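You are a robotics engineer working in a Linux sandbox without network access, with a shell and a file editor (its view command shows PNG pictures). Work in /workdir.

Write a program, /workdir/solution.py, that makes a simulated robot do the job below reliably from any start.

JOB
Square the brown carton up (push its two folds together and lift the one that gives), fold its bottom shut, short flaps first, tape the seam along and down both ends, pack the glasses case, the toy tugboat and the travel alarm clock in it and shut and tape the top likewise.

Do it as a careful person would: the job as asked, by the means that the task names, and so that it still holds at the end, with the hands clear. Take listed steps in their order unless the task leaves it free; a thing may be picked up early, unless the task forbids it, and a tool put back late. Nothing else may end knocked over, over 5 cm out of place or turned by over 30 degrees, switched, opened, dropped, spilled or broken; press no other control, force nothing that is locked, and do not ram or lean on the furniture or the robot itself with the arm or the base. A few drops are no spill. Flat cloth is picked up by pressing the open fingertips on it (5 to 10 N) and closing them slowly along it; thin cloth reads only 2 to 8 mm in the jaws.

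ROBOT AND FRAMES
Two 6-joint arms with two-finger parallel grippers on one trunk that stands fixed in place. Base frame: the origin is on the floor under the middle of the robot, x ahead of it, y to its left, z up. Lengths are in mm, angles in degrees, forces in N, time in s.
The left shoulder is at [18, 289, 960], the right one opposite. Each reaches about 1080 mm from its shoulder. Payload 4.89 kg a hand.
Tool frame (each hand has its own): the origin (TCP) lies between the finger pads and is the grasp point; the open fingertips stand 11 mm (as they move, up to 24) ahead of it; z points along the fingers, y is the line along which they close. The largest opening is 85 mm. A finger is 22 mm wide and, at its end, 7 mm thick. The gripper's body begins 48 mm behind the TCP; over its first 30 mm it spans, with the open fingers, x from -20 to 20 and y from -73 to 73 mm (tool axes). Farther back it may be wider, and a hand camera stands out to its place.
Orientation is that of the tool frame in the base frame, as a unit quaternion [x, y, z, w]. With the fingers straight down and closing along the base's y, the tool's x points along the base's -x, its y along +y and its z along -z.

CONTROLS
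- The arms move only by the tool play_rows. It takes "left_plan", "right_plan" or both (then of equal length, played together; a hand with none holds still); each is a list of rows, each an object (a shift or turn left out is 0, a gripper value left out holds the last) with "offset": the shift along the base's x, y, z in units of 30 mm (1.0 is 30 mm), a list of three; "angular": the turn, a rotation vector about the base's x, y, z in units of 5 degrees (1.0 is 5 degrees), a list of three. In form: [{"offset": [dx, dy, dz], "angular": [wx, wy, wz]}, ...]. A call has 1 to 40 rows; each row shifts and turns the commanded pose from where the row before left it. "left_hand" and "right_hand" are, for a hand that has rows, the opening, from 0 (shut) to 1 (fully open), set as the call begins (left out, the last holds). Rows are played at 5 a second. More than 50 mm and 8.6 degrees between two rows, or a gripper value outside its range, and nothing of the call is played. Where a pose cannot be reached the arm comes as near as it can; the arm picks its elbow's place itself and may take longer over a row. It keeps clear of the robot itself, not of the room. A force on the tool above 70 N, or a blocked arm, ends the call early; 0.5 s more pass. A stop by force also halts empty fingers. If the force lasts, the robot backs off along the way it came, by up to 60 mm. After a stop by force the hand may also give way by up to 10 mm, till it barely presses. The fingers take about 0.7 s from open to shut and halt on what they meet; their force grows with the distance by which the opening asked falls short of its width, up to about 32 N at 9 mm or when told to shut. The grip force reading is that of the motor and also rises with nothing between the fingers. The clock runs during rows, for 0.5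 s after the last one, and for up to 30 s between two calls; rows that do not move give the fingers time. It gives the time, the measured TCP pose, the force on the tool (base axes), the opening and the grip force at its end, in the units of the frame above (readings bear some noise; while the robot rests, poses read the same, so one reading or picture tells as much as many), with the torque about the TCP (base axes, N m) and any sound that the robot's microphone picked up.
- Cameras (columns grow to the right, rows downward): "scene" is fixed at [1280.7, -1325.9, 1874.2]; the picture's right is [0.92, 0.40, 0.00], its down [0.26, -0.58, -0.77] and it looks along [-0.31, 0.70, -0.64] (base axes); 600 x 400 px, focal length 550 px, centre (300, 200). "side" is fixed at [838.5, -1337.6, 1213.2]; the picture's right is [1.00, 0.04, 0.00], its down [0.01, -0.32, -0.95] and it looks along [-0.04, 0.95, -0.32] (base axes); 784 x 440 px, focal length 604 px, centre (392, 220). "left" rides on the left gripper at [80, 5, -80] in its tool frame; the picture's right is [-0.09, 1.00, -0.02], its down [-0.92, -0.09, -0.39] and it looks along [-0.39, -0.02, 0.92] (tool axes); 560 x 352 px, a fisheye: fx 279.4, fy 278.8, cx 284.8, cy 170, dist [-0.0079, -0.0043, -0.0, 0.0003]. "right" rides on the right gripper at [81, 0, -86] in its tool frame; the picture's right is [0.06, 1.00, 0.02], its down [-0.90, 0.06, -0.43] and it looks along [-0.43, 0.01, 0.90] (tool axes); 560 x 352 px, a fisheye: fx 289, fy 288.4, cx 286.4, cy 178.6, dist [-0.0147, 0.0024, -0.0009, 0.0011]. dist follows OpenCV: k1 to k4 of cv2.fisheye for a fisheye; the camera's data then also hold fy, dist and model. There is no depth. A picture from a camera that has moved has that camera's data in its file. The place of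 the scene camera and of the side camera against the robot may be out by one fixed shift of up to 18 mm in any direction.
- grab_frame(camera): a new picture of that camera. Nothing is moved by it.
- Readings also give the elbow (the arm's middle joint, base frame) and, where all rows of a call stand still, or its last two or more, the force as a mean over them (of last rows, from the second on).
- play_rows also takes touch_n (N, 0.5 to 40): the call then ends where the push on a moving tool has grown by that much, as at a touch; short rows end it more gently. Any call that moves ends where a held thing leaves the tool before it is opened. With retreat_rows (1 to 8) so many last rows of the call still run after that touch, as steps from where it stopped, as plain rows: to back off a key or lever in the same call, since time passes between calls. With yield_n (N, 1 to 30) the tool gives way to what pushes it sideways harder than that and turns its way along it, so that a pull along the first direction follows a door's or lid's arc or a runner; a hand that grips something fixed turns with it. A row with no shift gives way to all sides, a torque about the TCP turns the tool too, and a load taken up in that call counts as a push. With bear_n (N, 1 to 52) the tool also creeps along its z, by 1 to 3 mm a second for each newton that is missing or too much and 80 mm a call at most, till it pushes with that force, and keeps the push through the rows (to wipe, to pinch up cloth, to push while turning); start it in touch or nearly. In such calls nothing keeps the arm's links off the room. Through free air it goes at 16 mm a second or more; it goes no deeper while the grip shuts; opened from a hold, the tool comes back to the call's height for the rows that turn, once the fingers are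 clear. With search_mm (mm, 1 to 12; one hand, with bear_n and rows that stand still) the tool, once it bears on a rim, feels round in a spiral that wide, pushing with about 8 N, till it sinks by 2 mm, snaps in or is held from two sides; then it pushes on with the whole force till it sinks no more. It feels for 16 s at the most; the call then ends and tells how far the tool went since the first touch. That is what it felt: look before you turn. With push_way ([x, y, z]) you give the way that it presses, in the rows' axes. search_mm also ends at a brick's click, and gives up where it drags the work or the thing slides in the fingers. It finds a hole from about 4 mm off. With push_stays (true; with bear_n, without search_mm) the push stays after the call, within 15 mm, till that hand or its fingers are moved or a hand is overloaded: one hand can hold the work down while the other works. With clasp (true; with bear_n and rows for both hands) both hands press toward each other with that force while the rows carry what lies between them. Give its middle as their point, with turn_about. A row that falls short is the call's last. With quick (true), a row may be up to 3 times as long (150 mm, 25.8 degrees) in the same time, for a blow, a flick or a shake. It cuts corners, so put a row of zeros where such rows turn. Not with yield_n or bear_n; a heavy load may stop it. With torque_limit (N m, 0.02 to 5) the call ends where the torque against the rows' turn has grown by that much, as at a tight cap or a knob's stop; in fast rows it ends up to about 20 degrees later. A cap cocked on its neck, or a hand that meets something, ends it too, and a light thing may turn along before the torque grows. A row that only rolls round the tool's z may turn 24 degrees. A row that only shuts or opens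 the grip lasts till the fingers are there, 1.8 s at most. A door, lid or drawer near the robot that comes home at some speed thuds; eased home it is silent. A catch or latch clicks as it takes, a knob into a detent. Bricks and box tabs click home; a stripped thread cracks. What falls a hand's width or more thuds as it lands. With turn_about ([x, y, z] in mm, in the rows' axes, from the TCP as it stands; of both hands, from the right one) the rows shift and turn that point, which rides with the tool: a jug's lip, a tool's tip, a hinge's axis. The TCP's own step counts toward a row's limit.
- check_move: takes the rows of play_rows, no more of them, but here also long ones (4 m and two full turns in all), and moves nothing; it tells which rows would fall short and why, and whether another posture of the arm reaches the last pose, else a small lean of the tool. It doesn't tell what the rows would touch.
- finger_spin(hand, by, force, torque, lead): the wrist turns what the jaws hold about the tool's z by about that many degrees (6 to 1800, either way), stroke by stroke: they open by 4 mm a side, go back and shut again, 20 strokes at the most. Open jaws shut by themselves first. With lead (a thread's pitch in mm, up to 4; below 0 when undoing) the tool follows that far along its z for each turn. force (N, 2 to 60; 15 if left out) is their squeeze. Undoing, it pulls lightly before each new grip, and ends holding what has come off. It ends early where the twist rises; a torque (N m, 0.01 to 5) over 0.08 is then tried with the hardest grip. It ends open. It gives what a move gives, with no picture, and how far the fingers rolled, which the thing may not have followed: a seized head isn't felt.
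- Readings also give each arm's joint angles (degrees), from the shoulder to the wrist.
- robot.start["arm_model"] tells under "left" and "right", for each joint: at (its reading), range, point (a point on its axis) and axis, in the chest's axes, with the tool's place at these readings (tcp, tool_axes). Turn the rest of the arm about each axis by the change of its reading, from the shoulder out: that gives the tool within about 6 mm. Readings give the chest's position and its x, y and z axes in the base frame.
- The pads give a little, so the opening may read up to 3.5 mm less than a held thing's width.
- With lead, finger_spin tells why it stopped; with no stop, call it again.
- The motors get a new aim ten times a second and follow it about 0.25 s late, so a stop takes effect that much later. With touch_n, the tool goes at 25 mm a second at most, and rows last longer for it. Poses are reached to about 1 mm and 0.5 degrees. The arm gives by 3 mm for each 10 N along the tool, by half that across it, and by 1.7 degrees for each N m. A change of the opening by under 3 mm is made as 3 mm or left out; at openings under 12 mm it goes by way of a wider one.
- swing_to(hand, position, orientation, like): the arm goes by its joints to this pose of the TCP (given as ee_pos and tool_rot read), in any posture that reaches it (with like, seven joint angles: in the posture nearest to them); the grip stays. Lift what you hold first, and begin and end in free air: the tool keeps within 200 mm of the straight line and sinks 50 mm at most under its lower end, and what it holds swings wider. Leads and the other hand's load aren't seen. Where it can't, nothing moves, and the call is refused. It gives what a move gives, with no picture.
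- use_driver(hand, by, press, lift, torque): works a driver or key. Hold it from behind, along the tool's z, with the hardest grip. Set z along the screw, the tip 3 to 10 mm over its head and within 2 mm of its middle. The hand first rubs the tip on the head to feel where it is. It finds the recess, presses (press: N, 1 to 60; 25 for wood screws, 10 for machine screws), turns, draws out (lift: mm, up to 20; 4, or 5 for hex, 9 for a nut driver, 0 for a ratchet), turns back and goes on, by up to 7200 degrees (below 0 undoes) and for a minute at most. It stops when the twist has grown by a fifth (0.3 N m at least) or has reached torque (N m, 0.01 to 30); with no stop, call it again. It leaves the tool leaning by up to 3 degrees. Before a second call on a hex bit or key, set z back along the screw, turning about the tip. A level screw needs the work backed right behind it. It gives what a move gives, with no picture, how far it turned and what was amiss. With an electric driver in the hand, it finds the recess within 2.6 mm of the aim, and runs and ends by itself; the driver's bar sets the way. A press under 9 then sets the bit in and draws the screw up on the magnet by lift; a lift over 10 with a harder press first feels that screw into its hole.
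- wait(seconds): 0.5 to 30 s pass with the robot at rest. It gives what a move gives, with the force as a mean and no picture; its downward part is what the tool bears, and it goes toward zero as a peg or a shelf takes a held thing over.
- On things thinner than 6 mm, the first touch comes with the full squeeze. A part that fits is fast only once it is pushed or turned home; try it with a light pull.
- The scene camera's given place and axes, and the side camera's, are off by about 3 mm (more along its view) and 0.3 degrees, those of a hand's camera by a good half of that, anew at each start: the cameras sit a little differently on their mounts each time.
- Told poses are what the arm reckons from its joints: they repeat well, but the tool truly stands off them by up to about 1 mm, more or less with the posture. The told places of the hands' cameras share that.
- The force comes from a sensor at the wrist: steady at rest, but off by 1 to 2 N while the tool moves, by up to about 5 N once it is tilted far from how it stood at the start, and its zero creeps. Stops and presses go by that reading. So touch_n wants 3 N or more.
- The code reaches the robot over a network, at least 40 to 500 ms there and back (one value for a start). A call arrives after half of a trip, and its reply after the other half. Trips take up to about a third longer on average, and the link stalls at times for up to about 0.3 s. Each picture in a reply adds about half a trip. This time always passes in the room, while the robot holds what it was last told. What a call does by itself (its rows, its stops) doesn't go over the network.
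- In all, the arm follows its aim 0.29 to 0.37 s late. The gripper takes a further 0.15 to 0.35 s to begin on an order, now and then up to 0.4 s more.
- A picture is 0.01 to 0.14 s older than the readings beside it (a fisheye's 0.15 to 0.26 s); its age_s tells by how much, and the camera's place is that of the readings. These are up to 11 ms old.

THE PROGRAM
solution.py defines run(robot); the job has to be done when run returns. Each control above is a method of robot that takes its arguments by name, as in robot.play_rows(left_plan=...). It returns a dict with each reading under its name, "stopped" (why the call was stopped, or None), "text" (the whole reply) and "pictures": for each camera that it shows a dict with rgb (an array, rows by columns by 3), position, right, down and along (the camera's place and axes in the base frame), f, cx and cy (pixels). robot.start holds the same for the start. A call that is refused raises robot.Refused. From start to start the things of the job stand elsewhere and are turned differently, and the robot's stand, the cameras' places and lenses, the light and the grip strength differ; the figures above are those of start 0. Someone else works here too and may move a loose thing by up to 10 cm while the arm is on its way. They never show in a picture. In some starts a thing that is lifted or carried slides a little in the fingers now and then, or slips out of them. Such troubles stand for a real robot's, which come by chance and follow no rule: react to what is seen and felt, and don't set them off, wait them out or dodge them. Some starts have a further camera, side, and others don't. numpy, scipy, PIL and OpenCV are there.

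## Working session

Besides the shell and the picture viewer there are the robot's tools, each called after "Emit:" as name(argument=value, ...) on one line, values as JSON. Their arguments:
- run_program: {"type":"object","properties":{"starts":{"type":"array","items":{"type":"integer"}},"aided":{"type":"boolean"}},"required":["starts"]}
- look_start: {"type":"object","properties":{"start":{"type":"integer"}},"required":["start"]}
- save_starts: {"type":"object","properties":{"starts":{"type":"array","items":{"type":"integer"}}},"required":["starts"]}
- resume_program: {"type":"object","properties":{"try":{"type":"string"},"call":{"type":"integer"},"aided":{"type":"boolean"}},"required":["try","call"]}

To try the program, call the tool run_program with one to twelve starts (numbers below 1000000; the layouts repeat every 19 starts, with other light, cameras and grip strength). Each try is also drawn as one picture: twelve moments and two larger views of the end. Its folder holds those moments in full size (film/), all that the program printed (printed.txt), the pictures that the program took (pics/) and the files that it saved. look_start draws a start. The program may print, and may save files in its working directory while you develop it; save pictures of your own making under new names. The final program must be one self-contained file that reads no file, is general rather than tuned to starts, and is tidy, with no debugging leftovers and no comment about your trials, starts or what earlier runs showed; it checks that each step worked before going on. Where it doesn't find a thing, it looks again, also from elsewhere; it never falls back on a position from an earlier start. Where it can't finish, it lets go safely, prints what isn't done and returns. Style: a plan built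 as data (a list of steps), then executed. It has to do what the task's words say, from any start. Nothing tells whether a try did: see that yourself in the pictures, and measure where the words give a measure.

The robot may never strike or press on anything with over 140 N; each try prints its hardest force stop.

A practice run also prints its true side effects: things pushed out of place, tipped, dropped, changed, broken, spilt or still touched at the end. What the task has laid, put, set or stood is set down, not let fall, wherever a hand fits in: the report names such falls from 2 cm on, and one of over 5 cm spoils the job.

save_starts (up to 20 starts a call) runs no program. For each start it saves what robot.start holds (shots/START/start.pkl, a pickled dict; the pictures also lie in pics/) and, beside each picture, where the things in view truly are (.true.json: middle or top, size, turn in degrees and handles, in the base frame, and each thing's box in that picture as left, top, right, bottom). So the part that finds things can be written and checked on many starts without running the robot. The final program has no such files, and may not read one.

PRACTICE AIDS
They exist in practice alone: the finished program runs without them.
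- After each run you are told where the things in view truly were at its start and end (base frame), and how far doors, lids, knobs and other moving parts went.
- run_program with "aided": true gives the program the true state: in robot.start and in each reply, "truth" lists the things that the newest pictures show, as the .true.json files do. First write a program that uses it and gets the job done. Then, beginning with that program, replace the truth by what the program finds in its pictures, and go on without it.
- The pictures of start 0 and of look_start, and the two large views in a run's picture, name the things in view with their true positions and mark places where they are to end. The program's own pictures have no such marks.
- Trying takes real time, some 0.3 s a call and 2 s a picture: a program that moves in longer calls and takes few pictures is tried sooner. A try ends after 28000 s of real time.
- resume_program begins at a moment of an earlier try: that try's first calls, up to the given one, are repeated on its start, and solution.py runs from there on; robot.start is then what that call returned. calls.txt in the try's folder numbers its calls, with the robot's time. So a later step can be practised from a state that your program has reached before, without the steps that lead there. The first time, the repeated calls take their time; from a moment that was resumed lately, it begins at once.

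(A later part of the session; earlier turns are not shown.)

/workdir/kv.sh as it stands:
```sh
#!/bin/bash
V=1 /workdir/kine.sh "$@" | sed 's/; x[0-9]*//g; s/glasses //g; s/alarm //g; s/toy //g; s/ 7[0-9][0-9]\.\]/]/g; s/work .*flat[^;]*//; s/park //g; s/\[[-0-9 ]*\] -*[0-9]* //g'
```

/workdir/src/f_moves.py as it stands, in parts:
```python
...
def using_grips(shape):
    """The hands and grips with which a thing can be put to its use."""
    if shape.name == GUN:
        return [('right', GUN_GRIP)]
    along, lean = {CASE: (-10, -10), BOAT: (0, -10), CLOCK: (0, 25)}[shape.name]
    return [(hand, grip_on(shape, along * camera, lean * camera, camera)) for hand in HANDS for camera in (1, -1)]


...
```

```bash
cd /workdir && cat src/h_worker.py; sed -n 1,250p src/i_steps.py
```

```text
# ---------------------------------------------------------------- judging and making manoeuvres

AMPLE = 25.0


def postures(places, moves):
    """Runs through a manoeuvre in many frames at once; yields hand, joints, riding spheres and whether it flew there."""
    opening, load = dict.fromkeys(HANDS, STROKE), dict.fromkeys(HANDS, NOTHING)
    for kind, ways, options in moves:
        for hand in [options['hand']] if 'hand' in options else ways:
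            opening[hand] = options.get('opening', options.get('width', opening[hand]))
            load[hand] = NOTHING if kind == 'release' else options.get('load', load[hand])
        for moment in list(zip(*ways.values()))[::-3][::-1]:
            yield kind == 'fly', {hand: (joints_for(hand, places @ pose), np.vstack([hand_balls(opening[hand]), load[hand]]))
                                  for hand, pose in zip(ways, moment)}


def reach_room(places, moves):
    """For each frame, the degrees left to the joints' limits all through a manoeuvre."""
    room, last = np.full(len(places), AMPLE), {}
    for flown, moment in postures(places, moves):
        for hand, (q, _) in moment.items():
            jump = 0 if flown else np.nan_to_num(np.abs(q - last[hand]).max(-1))
            room, last[hand] = np.min([room, joint_room(q), 100 - jump + 0 * room], 0), q
    return room


class Worker(Bench):
    """Makes manoeuvres. Each kind of move is a method that takes the hands' ways in the base frame."""

    def __init__(self, robot):
        super().__init__(robot)
        self.offset, self.slip, self.zero = {}, {}, self.forces()

    def room(self, places, moves, skip, body=None, extra=()):
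        """For each frame, the least room (mm or degrees) that the arms have in a manoeuvre around `body`."""
        room = reach_room(places, moves)
        kept, balls = room > 0, {}
        for _, moment in postures(places[kept], moves) if kept.any() else ():
            balls.update({hand: arm_balls(hand, *posture) for hand, posture in moment.items()})
            gaps = [room[kept]] + ([link_gap(*balls.values())] if len(balls) == 2 else [])
            for hand in moment:
                centres, radii = part(balls[hand], LINKS)
                gaps += [own_gap(balls[hand]), (centres[..., 2] - radii).min(-1) - self.table]
                gaps += [box_gap(part(balls[hand], MOVING), box) for box in [*self.boxes(skip), *extra]]
                if body:
                    local = (centres - places[kept, None, :3, 3]) @ places[kept, :3, :3]
                    gaps.append(box_gap((local, radii), box_around(np.eye(4), body.bounds)))
            room[kept] = np.min(gaps, 0)
        return room

    def best(self, place, variants, skip, body=None, least=0):
        """The first variant of a manoeuvre that has ample room in one frame, or else the one with most room."""
        chosen = None
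        for moves in variants:
            room = self.room(place[None], moves, skip, body)[0] if least < AMPLE else least
            if room > least:
                chosen, least = moves, room
        if chosen is None:
            raise Trouble('the arms have no room for this')
        return chosen

    def perform(self, place, moves):
        moves = within(place, moves)
        first = next(hand for each in moves for hand in each.ways)
        self.make_way(first, [pose for each in moves for pose in each.ways.get(first, [])])
        self.sounds, self.offset, self.slip = [], dict.fromkeys(HANDS, 0 * Z), dict.fromkeys(HANDS, np.eye(4))
        for kind, ways, options in moves:
            if kind == 'fly':
                self.offset.update(dict.fromkeys(ways, 0 * Z))
            ways = {hand: [moved(pose @ self.slip[hand], self.offset[hand]) for pose in way] for hand, way in ways.items()}
            getattr(self, kind)(ways, **options)
            trace(self, place, kind, ways)  # DEBUG

    def fly(self, ways, opening=None):
        for hand, (pose,) in ways.items():
            self.travel(hand, pose, opening)
        self.wait(0.5)
        self.zero.update({hand: self.force(hand) for hand in ways})

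    def glide(self, ways, step=20):
        self.play(ways, step, rest=3)

    def feel(self, ways, force, stiffness, step=10):
        """Goes toward the last pose as far as it takes to push with that force; later poses are shifted alike."""
        zero = self.forces()
        self.glide({hand: way[:-1] for hand, way in ways.items()}, step)
        self.press({hand: unit((way[-1] - way[-2])[:3, 3]) for hand, way in ways.items()}, force, stiffness, zero)
        for hand, way in ways.items():
            self.offset[hand] = self.offset[hand] + (self.aim[hand] - way[-1])[:3, 3]

    def roll(self, ways, force, stiffness):
        """Comes down on a surface from the first pose, and keeps pressing on it through the others."""
        (hand, (clear, *way)), = ways.items()
        self.glide({hand: [clear]}, 8)
        zero, toward, depth = self.forces(), unit((way[0] - clear)[:3, 3]), 0
        for pose in way:
            self.glide({hand: [moved(pose, depth * toward)]}, 7)
            self.press({hand: toward}, force, stiffness, zero)
            depth = (self.aim[hand] - pose)[:3, 3] @ toward
        self.offset[hand] = self.offset[hand] + (depth - force / stiffness) * toward

    def creep(self, ways, force=6):
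        if self.play(ways, 5, rest=3, touch_n=force):
            raise Trouble('something is in the way of the %s hand' % ' or the '.join(ways))

    def bear(self, ways, force):
        self.play(ways, 2.5, rest=3, touch_n=force)

    def land(self, ways):
        (hand, (pose,)), = ways.items()
        touched = self.play({hand: moved(pose, 15 * Z)}, 5, touch_n=10) or self.play({hand: moved(pose, -15 * Z)}, 1.2, touch_n=4)
        if not touched or distance(self.aim[hand], pose)[0] > 35:
            raise Trouble('the %s hand cannot set its load down' % hand)

    def dwell(self, _, seconds, bearing=None):
        self.wait(seconds)
        for hand, force in (bearing or {}).items():
            if np.linalg.norm(self.force(hand) - self.zero[hand]) < force:
                raise Trouble('the %s hand has missed its flap' % hand)

    def hear(self, _, sound):
        if sound not in ' '.join(self.sounds):
            raise Trouble('the tape was not heard to ' + sound)

    def take(self, _, hand, width, load):
        self.grip(hand, 0)
        self.hold(_, hand, width, load)

    def hold(self, _, hand, width, load):
        if not 0.6 * width < self.opening(hand) < width + 8:
            raise Trouble('the %s hand does not hold what it should' % hand)
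        self.load[hand] = load

    def gauge(self, _, hand, grip):
        """Sees from its hub how far the gun has slid and sagged in the jaws; later poses make up for that."""
        gun = self.pose(hand) @ inv(grip)
        sight = Sight((self.shot(hand)[0], (NOTHING[:, :3], NOTHING[:, 3])), gun @ frame((30, 5, 55)), (55, 55), 0.7)
        sight.colour -= math.log(255)
        found = fit([sight], 'red', [HUB], [(0, 0, sag) for sag in (0, 8, 16)], lambda *slip: gun @ slipped(grip, *slip))
        change = inv(gun) @ found.pose
        x, sag = (change @ grip - grip)[0, 3], math.degrees(math.asin(change[0, 2]))
        print('  gauge %.1f %.1f q%.2f' % (x, sag, found.quality))  # DEBUG
        if found.quality < 0.4 or abs(x) > 20 or abs(sag) > 16:
            raise Trouble('the tape gun sits askew in the hand')
        self.slip[hand] = inv(grip) @ made_up(grip, x, sag)

    def release(self, _, hand, opening):
        self.load[hand] = NOTHING
        self.grip(hand, opening)

    def verify(self, _, name, hands):
        """Makes sure, from where the hands hover, that a thing still is where it was seen."""
        sights = [self.sight(self.shot(hand), self.others(name)) for hand in hands if hand in self.sighted]
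        shape = self.shapes[name]
        misfit = doubt(sights, shape.tint, [apply(self.places[name], body) for body in shape.bodies]) if sights else 0
        print('  verify %s %.2f' % (name, misfit))  # DEBUG
        if misfit > self.doubts.get(name, 0.15) + 0.2:
            self.doubts[name] = misfit
            raise Trouble('the %s has moved' % name)


# ---------------------------------------------------------------- laying out the work

LOOSE = (CARTON,) + GOODS
LYING, UPENDED, UPRIGHT = 77.0, HALF_HEIGHT + FLAP, HALF_HEIGHT
AREA = 75.0
TRIES = 8


def squared_at(flat):
    """The frame of the squared carton, with its x toward the right hand, and the roll that brings its bottom up."""
    reverse = lifter_at(flat) == 'left'
    return flat @ placed(-75, 0, 0, 180 * reverse), 90 if reverse else -90


def lifter_at(flat):
    return 'right' if flat[1, 0] < 0 else 'left'


def ground(place, moves, shape):
    """The part of the table that a manoeuvre on the carton needs for itself, as a box."""
    points = [block(*shape.bounds)]
    for _, moment in postures(place[None], moves):
        for hand, posture in moment.items():
            (centres,), radii = part(arm_balls(hand, *posture), MOVING)
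            local = apply(inv(place), centres)
            low = local[:, 2] - radii < AREA
            points += [local[low] + side * radii[low, None] for side in (-1, 1)]
    return box_around(place, card(*points).bounds)


class Planner(Worker):
    """Chooses where on the table the work is done, and brings the things to where the arms can handle them."""

    def __init__(self, robot):
        super().__init__(robot)
        self.work_spot = self.flat_spot = self.held = None
        self.reserved = {}
        self.quarter = self.side = 0

    def spots(self, bounds, pitch, yaws, margin):
        """Frames all over the table in which a thing lies well within its edges."""
        grid = apply(self.top, block(*[np.arange(-h, h, pitch) for h in HALF_TABLE], [0]))
        grid = grid[np.linalg.norm(grid[:, :2], axis=1) < 1150]
        places = np.array([frame(point) for point in grid])[:, None] @ np.array([turn(Z, yaw) for yaw in yaws])
        places = places.reshape(-1, 4, 4)
        return places[self.on_table(spread(places, block(*bounds))).min(-1) > margin]

    def strain(self, places, needs, skip, extra=()):
        """For each frame, how cramped the arms are by a list of needs, each met by any of its variants."""
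        strain = np.zeros(len(places))
        for variants, body in needs:
            kept = np.isfinite(strain)
            room = np.max([self.room(places[kept], moves, skip, body, extra) for moves in variants], 0)
            strain[kept] += np.where(room > 0, np.exp(-room / 8), np.inf)
        return strain

    def clearance(self, name, places, boxes):
        """How far a thing in each of these frames is from all the boxes."""
        balls = self.shapes[name].balls
        return np.min([box_gap((spread(places, balls[:, :3]), balls[:, 3]), box) for box in boxes], 0)

    def choose_spots(self):
        tall = standing(UPENDED)
        turns = [([turning(hand, *heights, -90, *clasp) for clasp in CLASPS], tall)
                 for hand in HANDS for heights in ((UPENDED, LYING), (LYING, UPRIGHT))]
        needs = [need for middle in (UPENDED, UPRIGHT) for need in (
            ([folding_short(middle)], standing(middle)),
            (tapings(middle), standing(middle, 90, 90)),
            ([folding_first(middle, *fold) for fold in FOLDS], standing(middle)),
            *[([folding_long(middle, hand, side) for hand in HANDS], standing(middle)) for side in (1, -1)])]
        packs = [([packing(self.shapes[name], *hold) for hold in using_grips(self.shapes[name])[::2]], None) for name in GOODS]
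        places = self.spots(tall.bounds, 20, range(-70, -15, 5), 45)
        places = places[np.linalg.norm(places[:, :2, 3] - (600, 0), axis=1) < 200]
        strain = self.strain(places, needs + turns + packs, LOOSE) + np.exp((100 - self.on_table(places[:, :3, 3])) / 30)
        if not np.isfinite(strain).any():
            raise Trouble('no spot of the table suits both arms')
        self.work_spot = places[np.argmin(strain)]
        print('  work', self.work_spot[:3, 3].round(), round(yaw_of(self.work_spot)), round(strain.min(), 2))  # DEBUG
        manoeuvres = [self.best(self.work_spot, variants, LOOSE, body) for variants, body in needs + turns]
        self.reserved['working'] = [ground(self.work_spot, moves, lying(UPENDED, UPENDED)) for moves in manoeuvres]
        self.choose_flat_spot()
        if not self.can_lift(GUN, self.places[GUN][None], [GUN, *LOOSE])[0]:
            with contextlib.suppress(OutOfReach):
                self.reserved['sliding'].append(box_around(self.drawing(GUN, [GUN, *LOOSE])[-1], TAPE_GUN.bounds))

    def choose_flat_spot(self):
        """Finds a spot for squaring the carton to which it can be slid, and reserves that and the way there."""
        start, places = self.places[CARTON], self.spots(FLAT.bounds, 30, [*range(-160, -10, 10), *range(20, 170, 10)], -20)
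        places = places[np.linalg.norm(places[:, :2, 3] - self.work_spot[:2, 3], axis=1) < 250]
        cost = np.array([distance(start, place)[1] / 300 + distance(squared_at(place)[0], self.work_spot)[0] / 600
                         for place in places])
        for hand in HANDS:
            own = np.array([lifter_at(place) == hand for place in places])
            cost[own] += self.strain(places[own], [([squaring(hand)], None)], LOOSE)
        for k in np.argsort(cost)[:np.isfinite(cost).sum()]:
            way = self.slideway(start, places[k], self.boxes(LOOSE))
            try:
                self.clasp_for(squared_at(places[k])[0], LYING, UPENDED, squared_at(places[k])[1], LOOSE, 10)
                self.slide_for(way, LOOSE)
            except Trouble:
                continue
            self.flat_spot = places[k]
            print('  flat', self.flat_spot[:3, 3].round(), round(yaw_of(self.flat_spot)), round(cost[k], 2))  # DEBUG
            self.reserved['squaring'] = [ground(places[k], squaring(lifter_at(places[k])), FLAT)]
            self.reserved['sliding'] = [box_around(place, [*(FLAT.bounds[:2] + (-15, 15)), (0, AREA)]) for place in way[1:]]
            return
        raise Trouble('the carton cannot be brought to where both arms reach it')

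    def slideway(self, start, goal, boxes):
        """Poses through which the flat carton slides from start to goal past the boxes, or None.

        A short way is bowed, because the carton turns with the fingers only while it slides.
        """
        share, bow = np.linspace(0, 1, 11), max(0, 50 - distance(start, goal)[0] / 2)
        for late, aside in itertools.product((1, 2, 4), (X, -X, Y, -Y) if bow else [X]):
            way = np.array([moved(start, (goal - start)[:3, 3] * (1 - (1 - t) ** late) + bow * sin(180 * t) * aside)
                            @ turn(Z, yaw_of(inv(start) @ goal) * t ** late) for t in share])
            clear = self.clearance(CARTON, way, boxes)
            if np.all(clear >= np.minimum(clear[0] - 4 + 40 * share, 15)):
                return list(way)
        return None

    def slide_for(self, way, skip):
        if way is None:
            raise Trouble('something is in the way of the carton')
        touches = [placed(x, 0, 7, yaw) @ tool_at(0 * Z, leaning(X, lean), X, (11 * (lean > 0), 0, 11))
                   for lean in (0, 30) for x in (0, -80, 80) for yaw in range(0, 360, 90)]
        return self.best(way[0], [dragging(CARTON, hand, touch, 7, [inv(way[0]) @ place for place in way[1:]], opening=STROKE)
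                                  for touch in touches for hand in HANDS], skip)

    def clasp_for(self, place, before, after, degrees, skip, least=0):
        goal = inv(place) @ self.work_spot
        return together(*[self.best(place, [turning(hand, before, after, degrees, *clasp, goal) for clasp in CLASPS],
                                    skip, None, least) for hand in HANDS])

    def awkwardness(self, name, places, grips):
        shape, gone = self.shapes[name], GOODS[:GOODS.index(name)] if name in GOODS else ()
        carton = box_around(self.work_spot, (closed(UPENDED) if name == GUN else standing(UPRIGHT)).bounds + (-15, 15))
        return self.strain(places, [([borrowing(shape, *hold) for hold in grips(shape)], None)], [name, *gone], [carton])

    def can_lift(self, name, places, skip):
        shape = self.shapes[name]
        return np.max([self.room(places, picking(shape, *hold), skip) for hold in carrying_grips(shape)[0]], 0) > 0

    def is_handy(self, name, grips=using_grips, limit=0.5):
        """Whether a thing lies out of the way of the work, and so that it can be taken as its use requires."""
        place, reserved = self.places[name][None], sum(self.reserved.values(), [])
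        aside = place[0, 2, 3] < self.table + 1 and self.clearance(name, place, reserved)[0] > 5
        return aside and self.awkwardness(name, place, grips)[0] < limit

    def neighbourliness(self, name, places):
        """How far a thing in each of these frames keeps from the other things, and from the hands that are to take them."""
        gaps, box = [self.clearance(name, places, self.boxes([name])) - 13], box_around(np.eye(4), self.shapes[name].bounds)
        for other in set(self.others(name)) & {GUN, *GOODS}:
            shape, place = self.shapes[other], self.places[other]
            _, grip = max(using_grips(shape), key=lambda hold: self.room(place[None], picking(shape, *hold), [name, other])[0])
            balls = hand_balls(grip_width(shape, grip) + 22)
            gaps.append(box_gap((spread(inv(places) @ place @ grip, balls[:, :3]), balls[:, 3]), box))
        return np.min(gaps, 0)

    def park(self, name, grips=using_grips):
        """Carries a thing to a handy place. Returns False if no hand can do so from where it lies."""
        start, shape = self.places[name], self.shapes[name]
        places = self.spots(np.maximum(shape.bounds, -110), 30, range(0, 360, 15), 25)
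        clear = np.minimum(self.clearance(name, places, sum(self.reserved.values(), [])), self.neighbourliness(name, places)) - 12
        places, clear = places[clear > 0], clear[clear > 0]
        cost = self.awkwardness(name, places, grips) + 0.5 * np.exp(-clear / 20) + np.exp(-self.on_table(places[:, :3, 3]) / 60)
        cost += [distance(start, place)[0] / 1000 + distance(start, place)[1] / 1000 for place in places]
        places, cost, options = places[np.argsort(cost)[:400]], np.sort(cost)[:400], []
        for holds in carrying_grips(shape):
            for hand, grip in [] if options else holds:
                room = self.room(start[None], picking(shape, hand, grip), [name])[0]
                if room > 0 and len(places):
                    total = cost + 2 * np.exp(-room / 8) + self.strain(places, [([putting(shape, hand, grip)], None)], [name])
                    options += [(total.min(), hand, grip, places[np.argmin(total)])] * int(np.isfinite(total).any())
        if not options:
            return False
        _, hand, grip, place = min(options, key=lambda option: option[0])
        print('  park', name, hand, place[:3, 3].round(), round(yaw_of(place)), round(_, 2))  # DEBUG
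        self.pick(name, hand, grip)
        self.put(name, hand, grip, place)
        return True

    def pick(self, name, hand, grip):
        self.held = name, hand, grip
        self.perform(self.places[name], picking(self.shapes[name], hand, grip))
        del self.things[name]

    def put(self, name, hand, grip, place):
        self.perform(place, putting(self.shapes[name], hand, grip))
        self.note(name, place)
        self.held = None

    def pulls(self, name, hand, skip):
        """The shifts that best bring a thing nearer to a hand and into the open, in the thing's own frame."""
        place, balls = self.places[name], self.shapes[name].balls[:, :3]
        shifts = np.array([(*point, 0) for length in (130, 70) for point in circle(0, 0, length)])
        ways = np.array([[place @ frame(share * shift) for shift in shifts] for share in (0, 0.15, 0.5, 1)])
        clear, ends = self.clearance(name, ways, self.boxes(skip)), ways[-1, :, :3, 3]
        cost = np.linalg.norm(ends - shoulder(hand), axis=1).clip(min=850) - 0.3 * clear[-1].clip(max=100)
        cost -= 60 * self.can_lift(name, ways[-1], skip) + 0.5 * self.on_table(spread(ways[-1], balls)).min(-1).clip(max=0)
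        free = (clear.min(0) > min(clear[0, 0] - 3, 20)) & (self.on_table(ends) > 55)
        return [frame(shifts[k]) for k in np.argsort(cost) if free[k]][:4]

    def drawing(self, name, skip):
        """The means, hand and moves by which a thing is drawn, by its top, to where it is easier to take; and that place."""
        place, shape = self.places[name], self.shapes[name]
        hands = sorted(HANDS, key=lambda each: np.linalg.norm(shoulder(each) - place[:3, 3]))
        for means, hand in itertools.product(SLANTS, hands):
            if means is raking and (shape is not TAPE_GUN or CASE not in self.things or self.shapes[CASE] is not GLASSES_CASE):
                break
            home = unit(apply(inv(place), shoulder(hand)) * (1, 1, 0))
            slants = np.concatenate([np.array([turn(Z, yaw) for yaw in range(0, 360, 3)]) @ slant for slant in SLANTS[means]])
            for pull in self.pulls(name, hand, skip):
                for point in purchases(means, shape, home, unit(pull[:3, 3])):
                    touches = moved(slants, point)
                    room = self.room(place @ touches, [move('fly', {hand: np.eye(4)}, opening=0)], skip)
                    touches = touches[np.argsort(-room, kind='stable')[:min(25, np.sum(room > 0))]]
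                    if self.on_table(apply(place, [point, apply(pull, point)])).min() > 20:
                        with contextlib.suppress(Trouble):
                            moves = self.best(place, [means(name, hand, touch, pull) for touch in touches], skip)
                            return means, hand, moves, place @ pull
        raise OutOfReach('the %s lies out of reach' % name)

    @contextlib.contextmanager
    def keeping_free(self, name, place):
        """Reserves, for a while, the room around a place of a thing."""
        self.reserved[name] = [box_around(place, np.add(self.shapes[name].bounds, (-70, 70)))]
        try:
            yield
        finally:
            del self.reserved[name]

    def draw(self, name):
        means, hand, moves, goal = self.drawing(name, [name])
        print('  draw', name, means.__name__, hand, 'by (%.0f,%.0f) to %.0f' % (*(goal - self.places[name])[:2, 3], np.linalg.norm((goal[:3, 3] - shoulder(hand))[:2])))  # DEBUG
        if means is raking:
            with self.keeping_free(name, goal):
                _, grip = self.fetch(CASE, lambda _: [(hand, turn(Z, yaw) @ RAKE_GRIP) for yaw in (0, 180)])[0]
            self.pick(CASE, hand, grip)
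        self.perform(self.places[name], moves)
        self.note(name, goal)
        if means is raking:
            self.put(CASE, hand, grip, self.places[CASE])

    def make_room(self, name):
        """Takes away one of the goods that lie close to a thing. Returns False if there is none that can be."""
        place = self.places[name]
```

```bash
cd /workdir && sed -n 251,530p src/i_steps.py
```

```text
        near = [other for other in self.others(name) if other in GOODS and self.clearance(name, place, [self.things[other]]) < 45]
        for other in near:
            self.locate(other)
        with self.keeping_free(name, place):
            return any(map(self.park, near))

    def roomiest(self, places, moves, skip):
        room = self.room(places, moves, skip)
        if room.max(initial=0) <= 0:
            raise Trouble('the arms have no room for this')
        return places[np.argmax(room)]

    def turn_gun_over(self):
        """Rights a gun that has fallen on its roll. Returns False if no hand can take it where it lies."""
        place, on_edge = self.places[GUN], ON_EDGE @ ROLL_GRIP
        for hand, by_plate in carrying_grips(OVERTURNED_GUN)[0]:
            by_handle = frame(GUN_GRIP[:3, 3], by_plate[:3, :3])
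            if self.room(place[None], picking(OVERTURNED_GUN, hand, by_plate) + putting(TAPE_GUN, hand, by_handle), [GUN])[0] > 0:
                break
        else:
            return False
        moves = righting(hand, by_plate, by_handle)
        spots = self.spots(np.clip(TAPE_GUN.bounds, -80, 80), 50, range(0, 360, 15), 0)
        free = spots[self.clearance(GUN, spots, self.boxes([GUN])) > 10]
        aloft = self.roomiest(np.concatenate([moved(spots, height * Z) for height in (220, 280, 340, 400)]), moves, [GUN])
        refuge = self.roomiest(free, putting(TAPE_GUN, OTHER[hand], on_edge), [GUN])
        print('  aloft', aloft[:3, 3].round(), round(yaw_of(aloft)), self.room(aloft[None], moves, [GUN]))  # DEBUG
        self.pick(GUN, hand, by_plate)
        try:
            self.perform(aloft, moves)
        finally:
            if len(self.load[OTHER[hand]]):
                self.held, self.places[GUN] = (GUN, OTHER[hand], on_edge), refuge
        self.held, self.shapes[GUN] = (GUN, hand, by_handle), TAPE_GUN
        self.put(GUN, hand, by_handle, place)
        return True

    def lay_gun_flat(self):
        """Rights a gun that has fallen on its rim. Returns False if no hand can take it where it stands."""
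        place, shape, drawn_along = self.places[GUN], self.shapes[GUN], moved(tipped(90), 40 * Y)
        spots = self.spots((np.clip(shape.bounds[0], -110, 110), (-40, 180), (0, 0)), 40, range(0, 360, 15), 20)
        free = spots[self.clearance(GUN, np.array([spots, spots @ drawn_along]), self.boxes([GUN])).min(0) > 20]
        for hand, grip in carrying_grips(shape)[0]:
            moves = laying_flat(shape, hand, grip)
            if self.room(place[None], picking(shape, hand, grip), [GUN])[0] > 0 and np.any(self.room(free, moves, [GUN]) > 0):
                spot = self.roomiest(free, moves, [GUN])
                print('  lay flat', hand, spot[:3, 3].round(), round(yaw_of(spot)), self.room(spot[None], moves, [GUN]))  # DEBUG
                self.pick(GUN, hand, grip)
                self.perform(spot, moves)
                self.note(GUN, spot @ drawn_along @ shape.tumble, TAPE_GUN)
                self.held = None
                return True
        return False

    def fetch(self, name, grips=using_grips):
        """Sees to it that a thing lies handy. Returns the hands and grips that can take it for its use."""
        for limit in np.linspace(0.5, 1.5, 10):
            place, shape = self.locate(name), self.shapes[name]
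            if name == GUN and shape is not TAPE_GUN:
                carried = self.turn_gun_over() if shape is OVERTURNED_GUN else self.lay_gun_flat()
            elif self.is_handy(name, grips, limit):
                rooms = [self.room(place[None], borrowing(shape, *hold), [name])[0] for hold in grips(shape)]
                return [hold for hold, room in zip(grips(shape), rooms) if room >= min(4, max(rooms))]
            else:
                carried = self.park(name, grips)
            if not carried and not self.make_room(name):
                self.draw(name)
        raise Trouble('the %s cannot be taken' % name)


# ---------------------------------------------------------------- the steps of the job

class Packer(Planner):
    """Each step ends with a check and raises Trouble if it fails; it can then be taken again."""

    def survey(self):
        if self.top is None:
            self.shift(dict.fromkeys(HANDS, 80 * Z))
        shots = self.overview()
        self.table = table_level(shots)
        self.find_table(shots)
        self.feel_table(self.bare_spot(shots))
        missing = set(self.find_table(shots)) - {LEAFLET}
        if missing:
            raise Trouble('not found: ' + ', '.join(sorted(missing)))
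        self.forms[GUN] += FALLEN_GUNS

    def clear_spots(self):
        for name in GOODS:
            if not self.is_handy(name):
                self.fetch(name)

    def is_on_flat_spot(self, slack):
        length, angle = distance(self.places[CARTON], self.flat_spot)
        return length < 15 * slack and angle < 4 * slack

    def slide_carton(self):
        for slack in (1, 1, 1, 1.5, 2):
            place = self.locate(CARTON)
            if self.is_on_flat_spot(slack):
                self.reserved.pop('sliding', None)
                return
            way = self.slideway(place, self.flat_spot, self.boxes([CARTON]))
            self.perform(place, self.slide_for(way, [CARTON]))
            self.note(CARTON, self.flat_spot)
        raise Trouble('the carton does not slide')

    def fetch_gun(self):
        """A gun that is out of reach stops the job only once the tape is needed."""
        with contextlib.suppress(OutOfReach):
            self.fetch(GUN)

    def reshape(self, moves, place, shape):
        """Makes a manoeuvre on the carton, and looks whether that left it in the new shape."""
        self.forms[CARTON] = [shape, self.shapes[CARTON]]
        self.perform(self.places[CARTON], moves)
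        self.note(CARTON, place, max(self.forms[CARTON], key=lambda form: form.bounds[2, 1]))
        self.locate(CARTON)
        if self.shapes[CARTON] is not shape:
            raise Trouble('the carton has not taken its new shape')
        self.forms[CARTON] = [shape]

    def square(self, shape):
        if self.shapes[CARTON] is FLAT:
            if not self.is_on_flat_spot(1.5) and self.slideway(self.places[CARTON], self.flat_spot, self.boxes([CARTON])):
                self.slide_carton()
            flat = self.places[CARTON]
            place, self.quarter = squared_at(flat)
            self.reshape(self.best(flat, [squaring(lifter_at(flat))], [CARTON]), place, shape)

    def carry_back(self, middle):
        self.reshape(self.clasp_for(self.places[CARTON], middle, middle, 0, [CARTON]), self.work_spot, self.shapes[CARTON])

    def roll_over(self, before, after, shape):
        """If the carton has strayed to where it cannot be rolled, it is first carried back."""
        def rolling():
            return self.clasp_for(self.places[CARTON], before, after, self.quarter if after == UPENDED else -90, [CARTON])

        if self.shapes[CARTON] is not shape:
            try:
                moves = rolling()
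            except Trouble:
                self.carry_back(before)
                moves = rolling()
            self.reshape(moves, self.work_spot, shape)
        self.reserved.pop('squaring', None)

    def settle(self, middle, variants, skip, body=None):
        """The number of a manoeuvre's roomiest variant. If the carton has strayed too far for it, it is first carried back."""
        for _ in range(3):
            place = self.places[CARTON]
            rooms = np.array([self.room(np.array([place, self.work_spot]), moves, skip, body) for moves in variants])
            here, there = rooms.max(0)
            if here > np.clip(there - 3, 0, 4) and distance(place, self.work_spot)[0] < 40:
                return rooms[:, 0].argmax()
            if there <= 0:
                break
            self.carry_back(middle)
        raise Trouble('the arms have no room around the carton')

    def fold_short(self, middle):
        self.settle(middle, [folding_short(middle)], [CARTON])
        self.reshape(folding_short(middle), self.places[CARTON], standing(middle, 72))

    def fold_first(self, middle, *shapes):
        if self.shapes[CARTON] is not shapes[self.side > 0]:
            variants = [folding_first(middle, *fold) for fold in FOLDS]
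            chosen = self.settle(middle, variants, [CARTON], standing(middle))
            self.side = FOLDS[chosen][1]
            self.reshape(variants[chosen], self.places[CARTON], shapes[self.side > 0])

    def fold_second(self, middle, shape):
        if self.shapes[CARTON] is not shape:
            variants = [folding_long(middle, hand, -self.side) for hand in HANDS]
            self.reshape(variants[self.settle(middle, variants, [CARTON], standing(middle))], self.places[CARTON], shape)

    def tape(self, middle, shut):
        if self.shapes[CARTON] is shut and self.is_taped(middle + HALF_HEIGHT):
            return
        (hand, grip), = self.fetch(GUN)
        weight = WEIGHTS[self.settle(middle, tapings(middle), [CARTON, GUN], standing(middle, 90, 90))]
        self.forms[CARTON] = [shut, standing(middle, 90, AJAR)]
        self.pick(GUN, hand, grip)
        self.perform(self.places[CARTON], taping(middle, grip, *weight))
        self.rest(OTHER[hand])
        self.put(GUN, hand, grip, self.places[GUN])
        self.locate(CARTON)
        if self.shapes[CARTON] is not shut or not self.is_taped(middle + HALF_HEIGHT):
            raise Trouble('the tape does not hold the seam and both ends')

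    def pack(self, name):
        """A thing that is nowhere on the table may have slipped into the carton."""
        with contextlib.suppress(Unseen):
            holds, shape = self.fetch(name), self.shapes[name]
            hand, grip = holds[self.settle(UPRIGHT, [packing(shape, *hold) for hold in holds], [CARTON, name])]
            self.pick(name, hand, grip)
            self.perform(self.places[CARTON], packing(shape, hand, grip))
        if not self.is_packed(name):
            raise Trouble('the %s is not in the carton' % name)
        del self.forms[name]
        self.things.pop(name, None)
        self.held = None

    def withdraw(self, hand):
        if self.room_gap(self.balls(hand)) < 15:
            self.shift({hand: -25 * self.aim[hand][:3, 2]}, step=10)
        for _ in range(5):
            if self.room_gap(self.balls(hand)) < 15:
                self.shift({hand: 45 * Z}, step=15)
        if self.held and hand == self.held[1]:
            name, _, grip = self.held
            if len(self.load[hand]):
                self.grip(hand, 0)
                if self.opening(hand) > 10:
                    self.perform(self.places[name], putting(self.shapes[name], hand, grip)[1:])
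            self.load[hand], self.held = NOTHING, None
            self.note(name, self.places[name])
        self.rest(hand)

    def let_go(self):
        """Takes both hands back as well as can be, and lays what one of them still holds where it was taken from."""
        for hand in 3 * sorted(HANDS, key=lambda each: len(self.load[each])):
                self.withdraw(hand)

    def attempt(self, text, step, *arguments):
        """Takes a step; whatever goes wrong, lets go and takes it again. Returns whether it worked."""
        for count in range(TRIES):
            try:
                if self.held:
                    raise Trouble('the %s is still in the %s hand' % self.held[:2])
                if count and self.work_spot is not None:
                    self.locate(CARTON)
                step(self, *arguments)
                return True
            except Exception as trouble:
                print('Could not %s: %s.' % (text, str(trouble).split(';')[0]))
                troubled(self, str(trouble).split(';')[0])  # DEBUG
                self.let_go()
        return False


def closing(side, middle):
    return [('fold the short %s flaps' % side, Packer.fold_short, middle),
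            ('fold the first long %s flap' % side, Packer.fold_first, middle,
             standing(middle, 85, AJAR, 0), standing(middle, 85, 0, AJAR)),
            ('fold the second long %s flap' % side, Packer.fold_second, middle, standing(middle, 90, AJAR)),
            ('tape the ' + side, Packer.tape, middle, closed(middle))]


PLAN = [
    ('find the table and the things on it', Packer.survey),
    ('choose where to work', Packer.choose_spots),
    ('put aside what is in the way', Packer.clear_spots),
    ('slide the carton within reach of both hands', Packer.slide_carton),
    ('bring the tape gun within reach', Packer.fetch_gun),
    ('square the carton up', Packer.square, lying(UPENDED, UPENDED)),
    ('turn its bottom up', Packer.roll_over, LYING, UPENDED, standing(UPENDED)),
    *closing('bottom', UPENDED),
    ('lay the carton on its side', Packer.roll_over, UPENDED, LYING, lying(UPENDED, HALF_HEIGHT)),
    ('stand it on its bottom', Packer.roll_over, LYING, UPRIGHT, standing(UPRIGHT)),
    *[('pack the ' + name, Packer.pack, name) for name in GOODS],
    *closing('top', UPRIGHT),
    ('take the hands clear', Packer.rest, *HANDS)]


def run(robot):
    packer = Packer(robot)
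    for number, step in enumerate(PLAN):
        if not packer.attempt(*step):
            print('Not done: %s.' % '; '.join(text for text, *_ in PLAN[number:-1] or [step]))
            return
    print('The carton is packed, shut and taped.')
```

```bash
cd /workdir && sed -i 's/CLOCK: (0, 25)}\[shape.name\]/CLOCK: (0, 21)}[shape.name]/' src/f_moves.py && grep -n "CLOCK: (0, 21)" src/f_moves.py && time ./kv.sh 2>&1 | cut -c1-200
```

```text
37:    along, lean = {CASE: (-10, -10), BOAT: (0, -10), CLOCK: (0, 21)}[shape.name]
0 ok sim 974 cpu 30 ; case left 0.45; clock right 0.77
1 ok sim 1059 cpu 32 ; case left 0.4; tugboat left 0.84; clock right 0.88; draw tape gun fingering right by (-130,-5) to 1023
2 ok sim 988 cpu 43 ; case left 0.4; tugboat left 0.76; clock left 0.47
3 ok sim 1126 cpu 32 ; case right 0.41; tugboat left 0.68; clock left 0.76; draw tape gun fingering right by (-128,20) to 986; draw tape gun fingering right by (-114,63) to 860; tape gun right 0.65
4 ok sim 956 cpu 32 ; case left 1.44; tape gun left 0.49
5 ok sim 1034 cpu 42 ; case left 0.31; tugboat left 0.76; clock left 0.87; tape gun right 0.32
6 ok sim 1073 cpu 34 ; case left 0.4; tugboat right 0.58; clock left 0.75; draw tape gun fingering right by (-130,2) to 868; tape gun right 0.38
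7 ok sim 1144 cpu 32 ; case left 0.5; tugboat left 0.6; clock left 0.78; draw tape gun raking right by (-130,3) to 1035; case left 1.06; draw tape gun fingering right by (-130,3) to 905; tape gun righ
8 ok sim 1035 cpu 23 ; case right 1.36; tugboat left 0.69; clock right 0.49; draw tape gun fingering right by (-116,59) to 984
9 ok sim 959 cpu 38 ; case left 0.3; tugboat left 1.02; clock left 0.66; draw tape gun fingering right by (-129,16) to 962; draw tape gun fingering right by (-127,-29) to 835
10 ok sim 984 cpu 29 ; case left 0.31; tugboat left 0.72; clock left 0.88; draw tape gun fingering right by (-128,25) to 1003
11 ok sim 1212 cpu 31 ; case left 0.73; tugboat right 1.32; clock left 1.1; draw tape gun raking left by (-130,-5) to 1006; draw tape gun fingering left by (-61,-115) to 973; draw tape gun fingering l
12 ok sim 956 cpu 33 ; case left 0.65; clock left 0.8
13 ok sim 997 cpu 43 ; case left 0.89; tugboat right 0.72; clock right 0.83
14 ok sim 977 cpu 28 ; case left 0.39; tugboat left 0.86; clock left 0.93; draw tape gun fingering right by (-130,5) to 998
15 FAIL tape the bottom: the tape gun lies out of reach sim 361 cpu 14 ; case right 0.76; tugboat left 1.65; clock left 1.75
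16 ok sim 1043 cpu 27 ; case left 0.62; tugboat left 0.47; clock right 0.96; draw tape gun fingering right by (-126,31) to 1019
17 ok sim 951 cpu 28 ; tugboat left 0.65; clock left 0.82; draw tape gun fingering right by (-128,25) to 960
18 ok sim 1083 cpu 30 ; case left 1.15; tugboat right 0.95; clock left 1.34; draw tape gun fingering right by (-130,-7) to 1002; tape gun right 1.01
real	5m17.124s
user	9m42.150s
sys	0m10.840s
```

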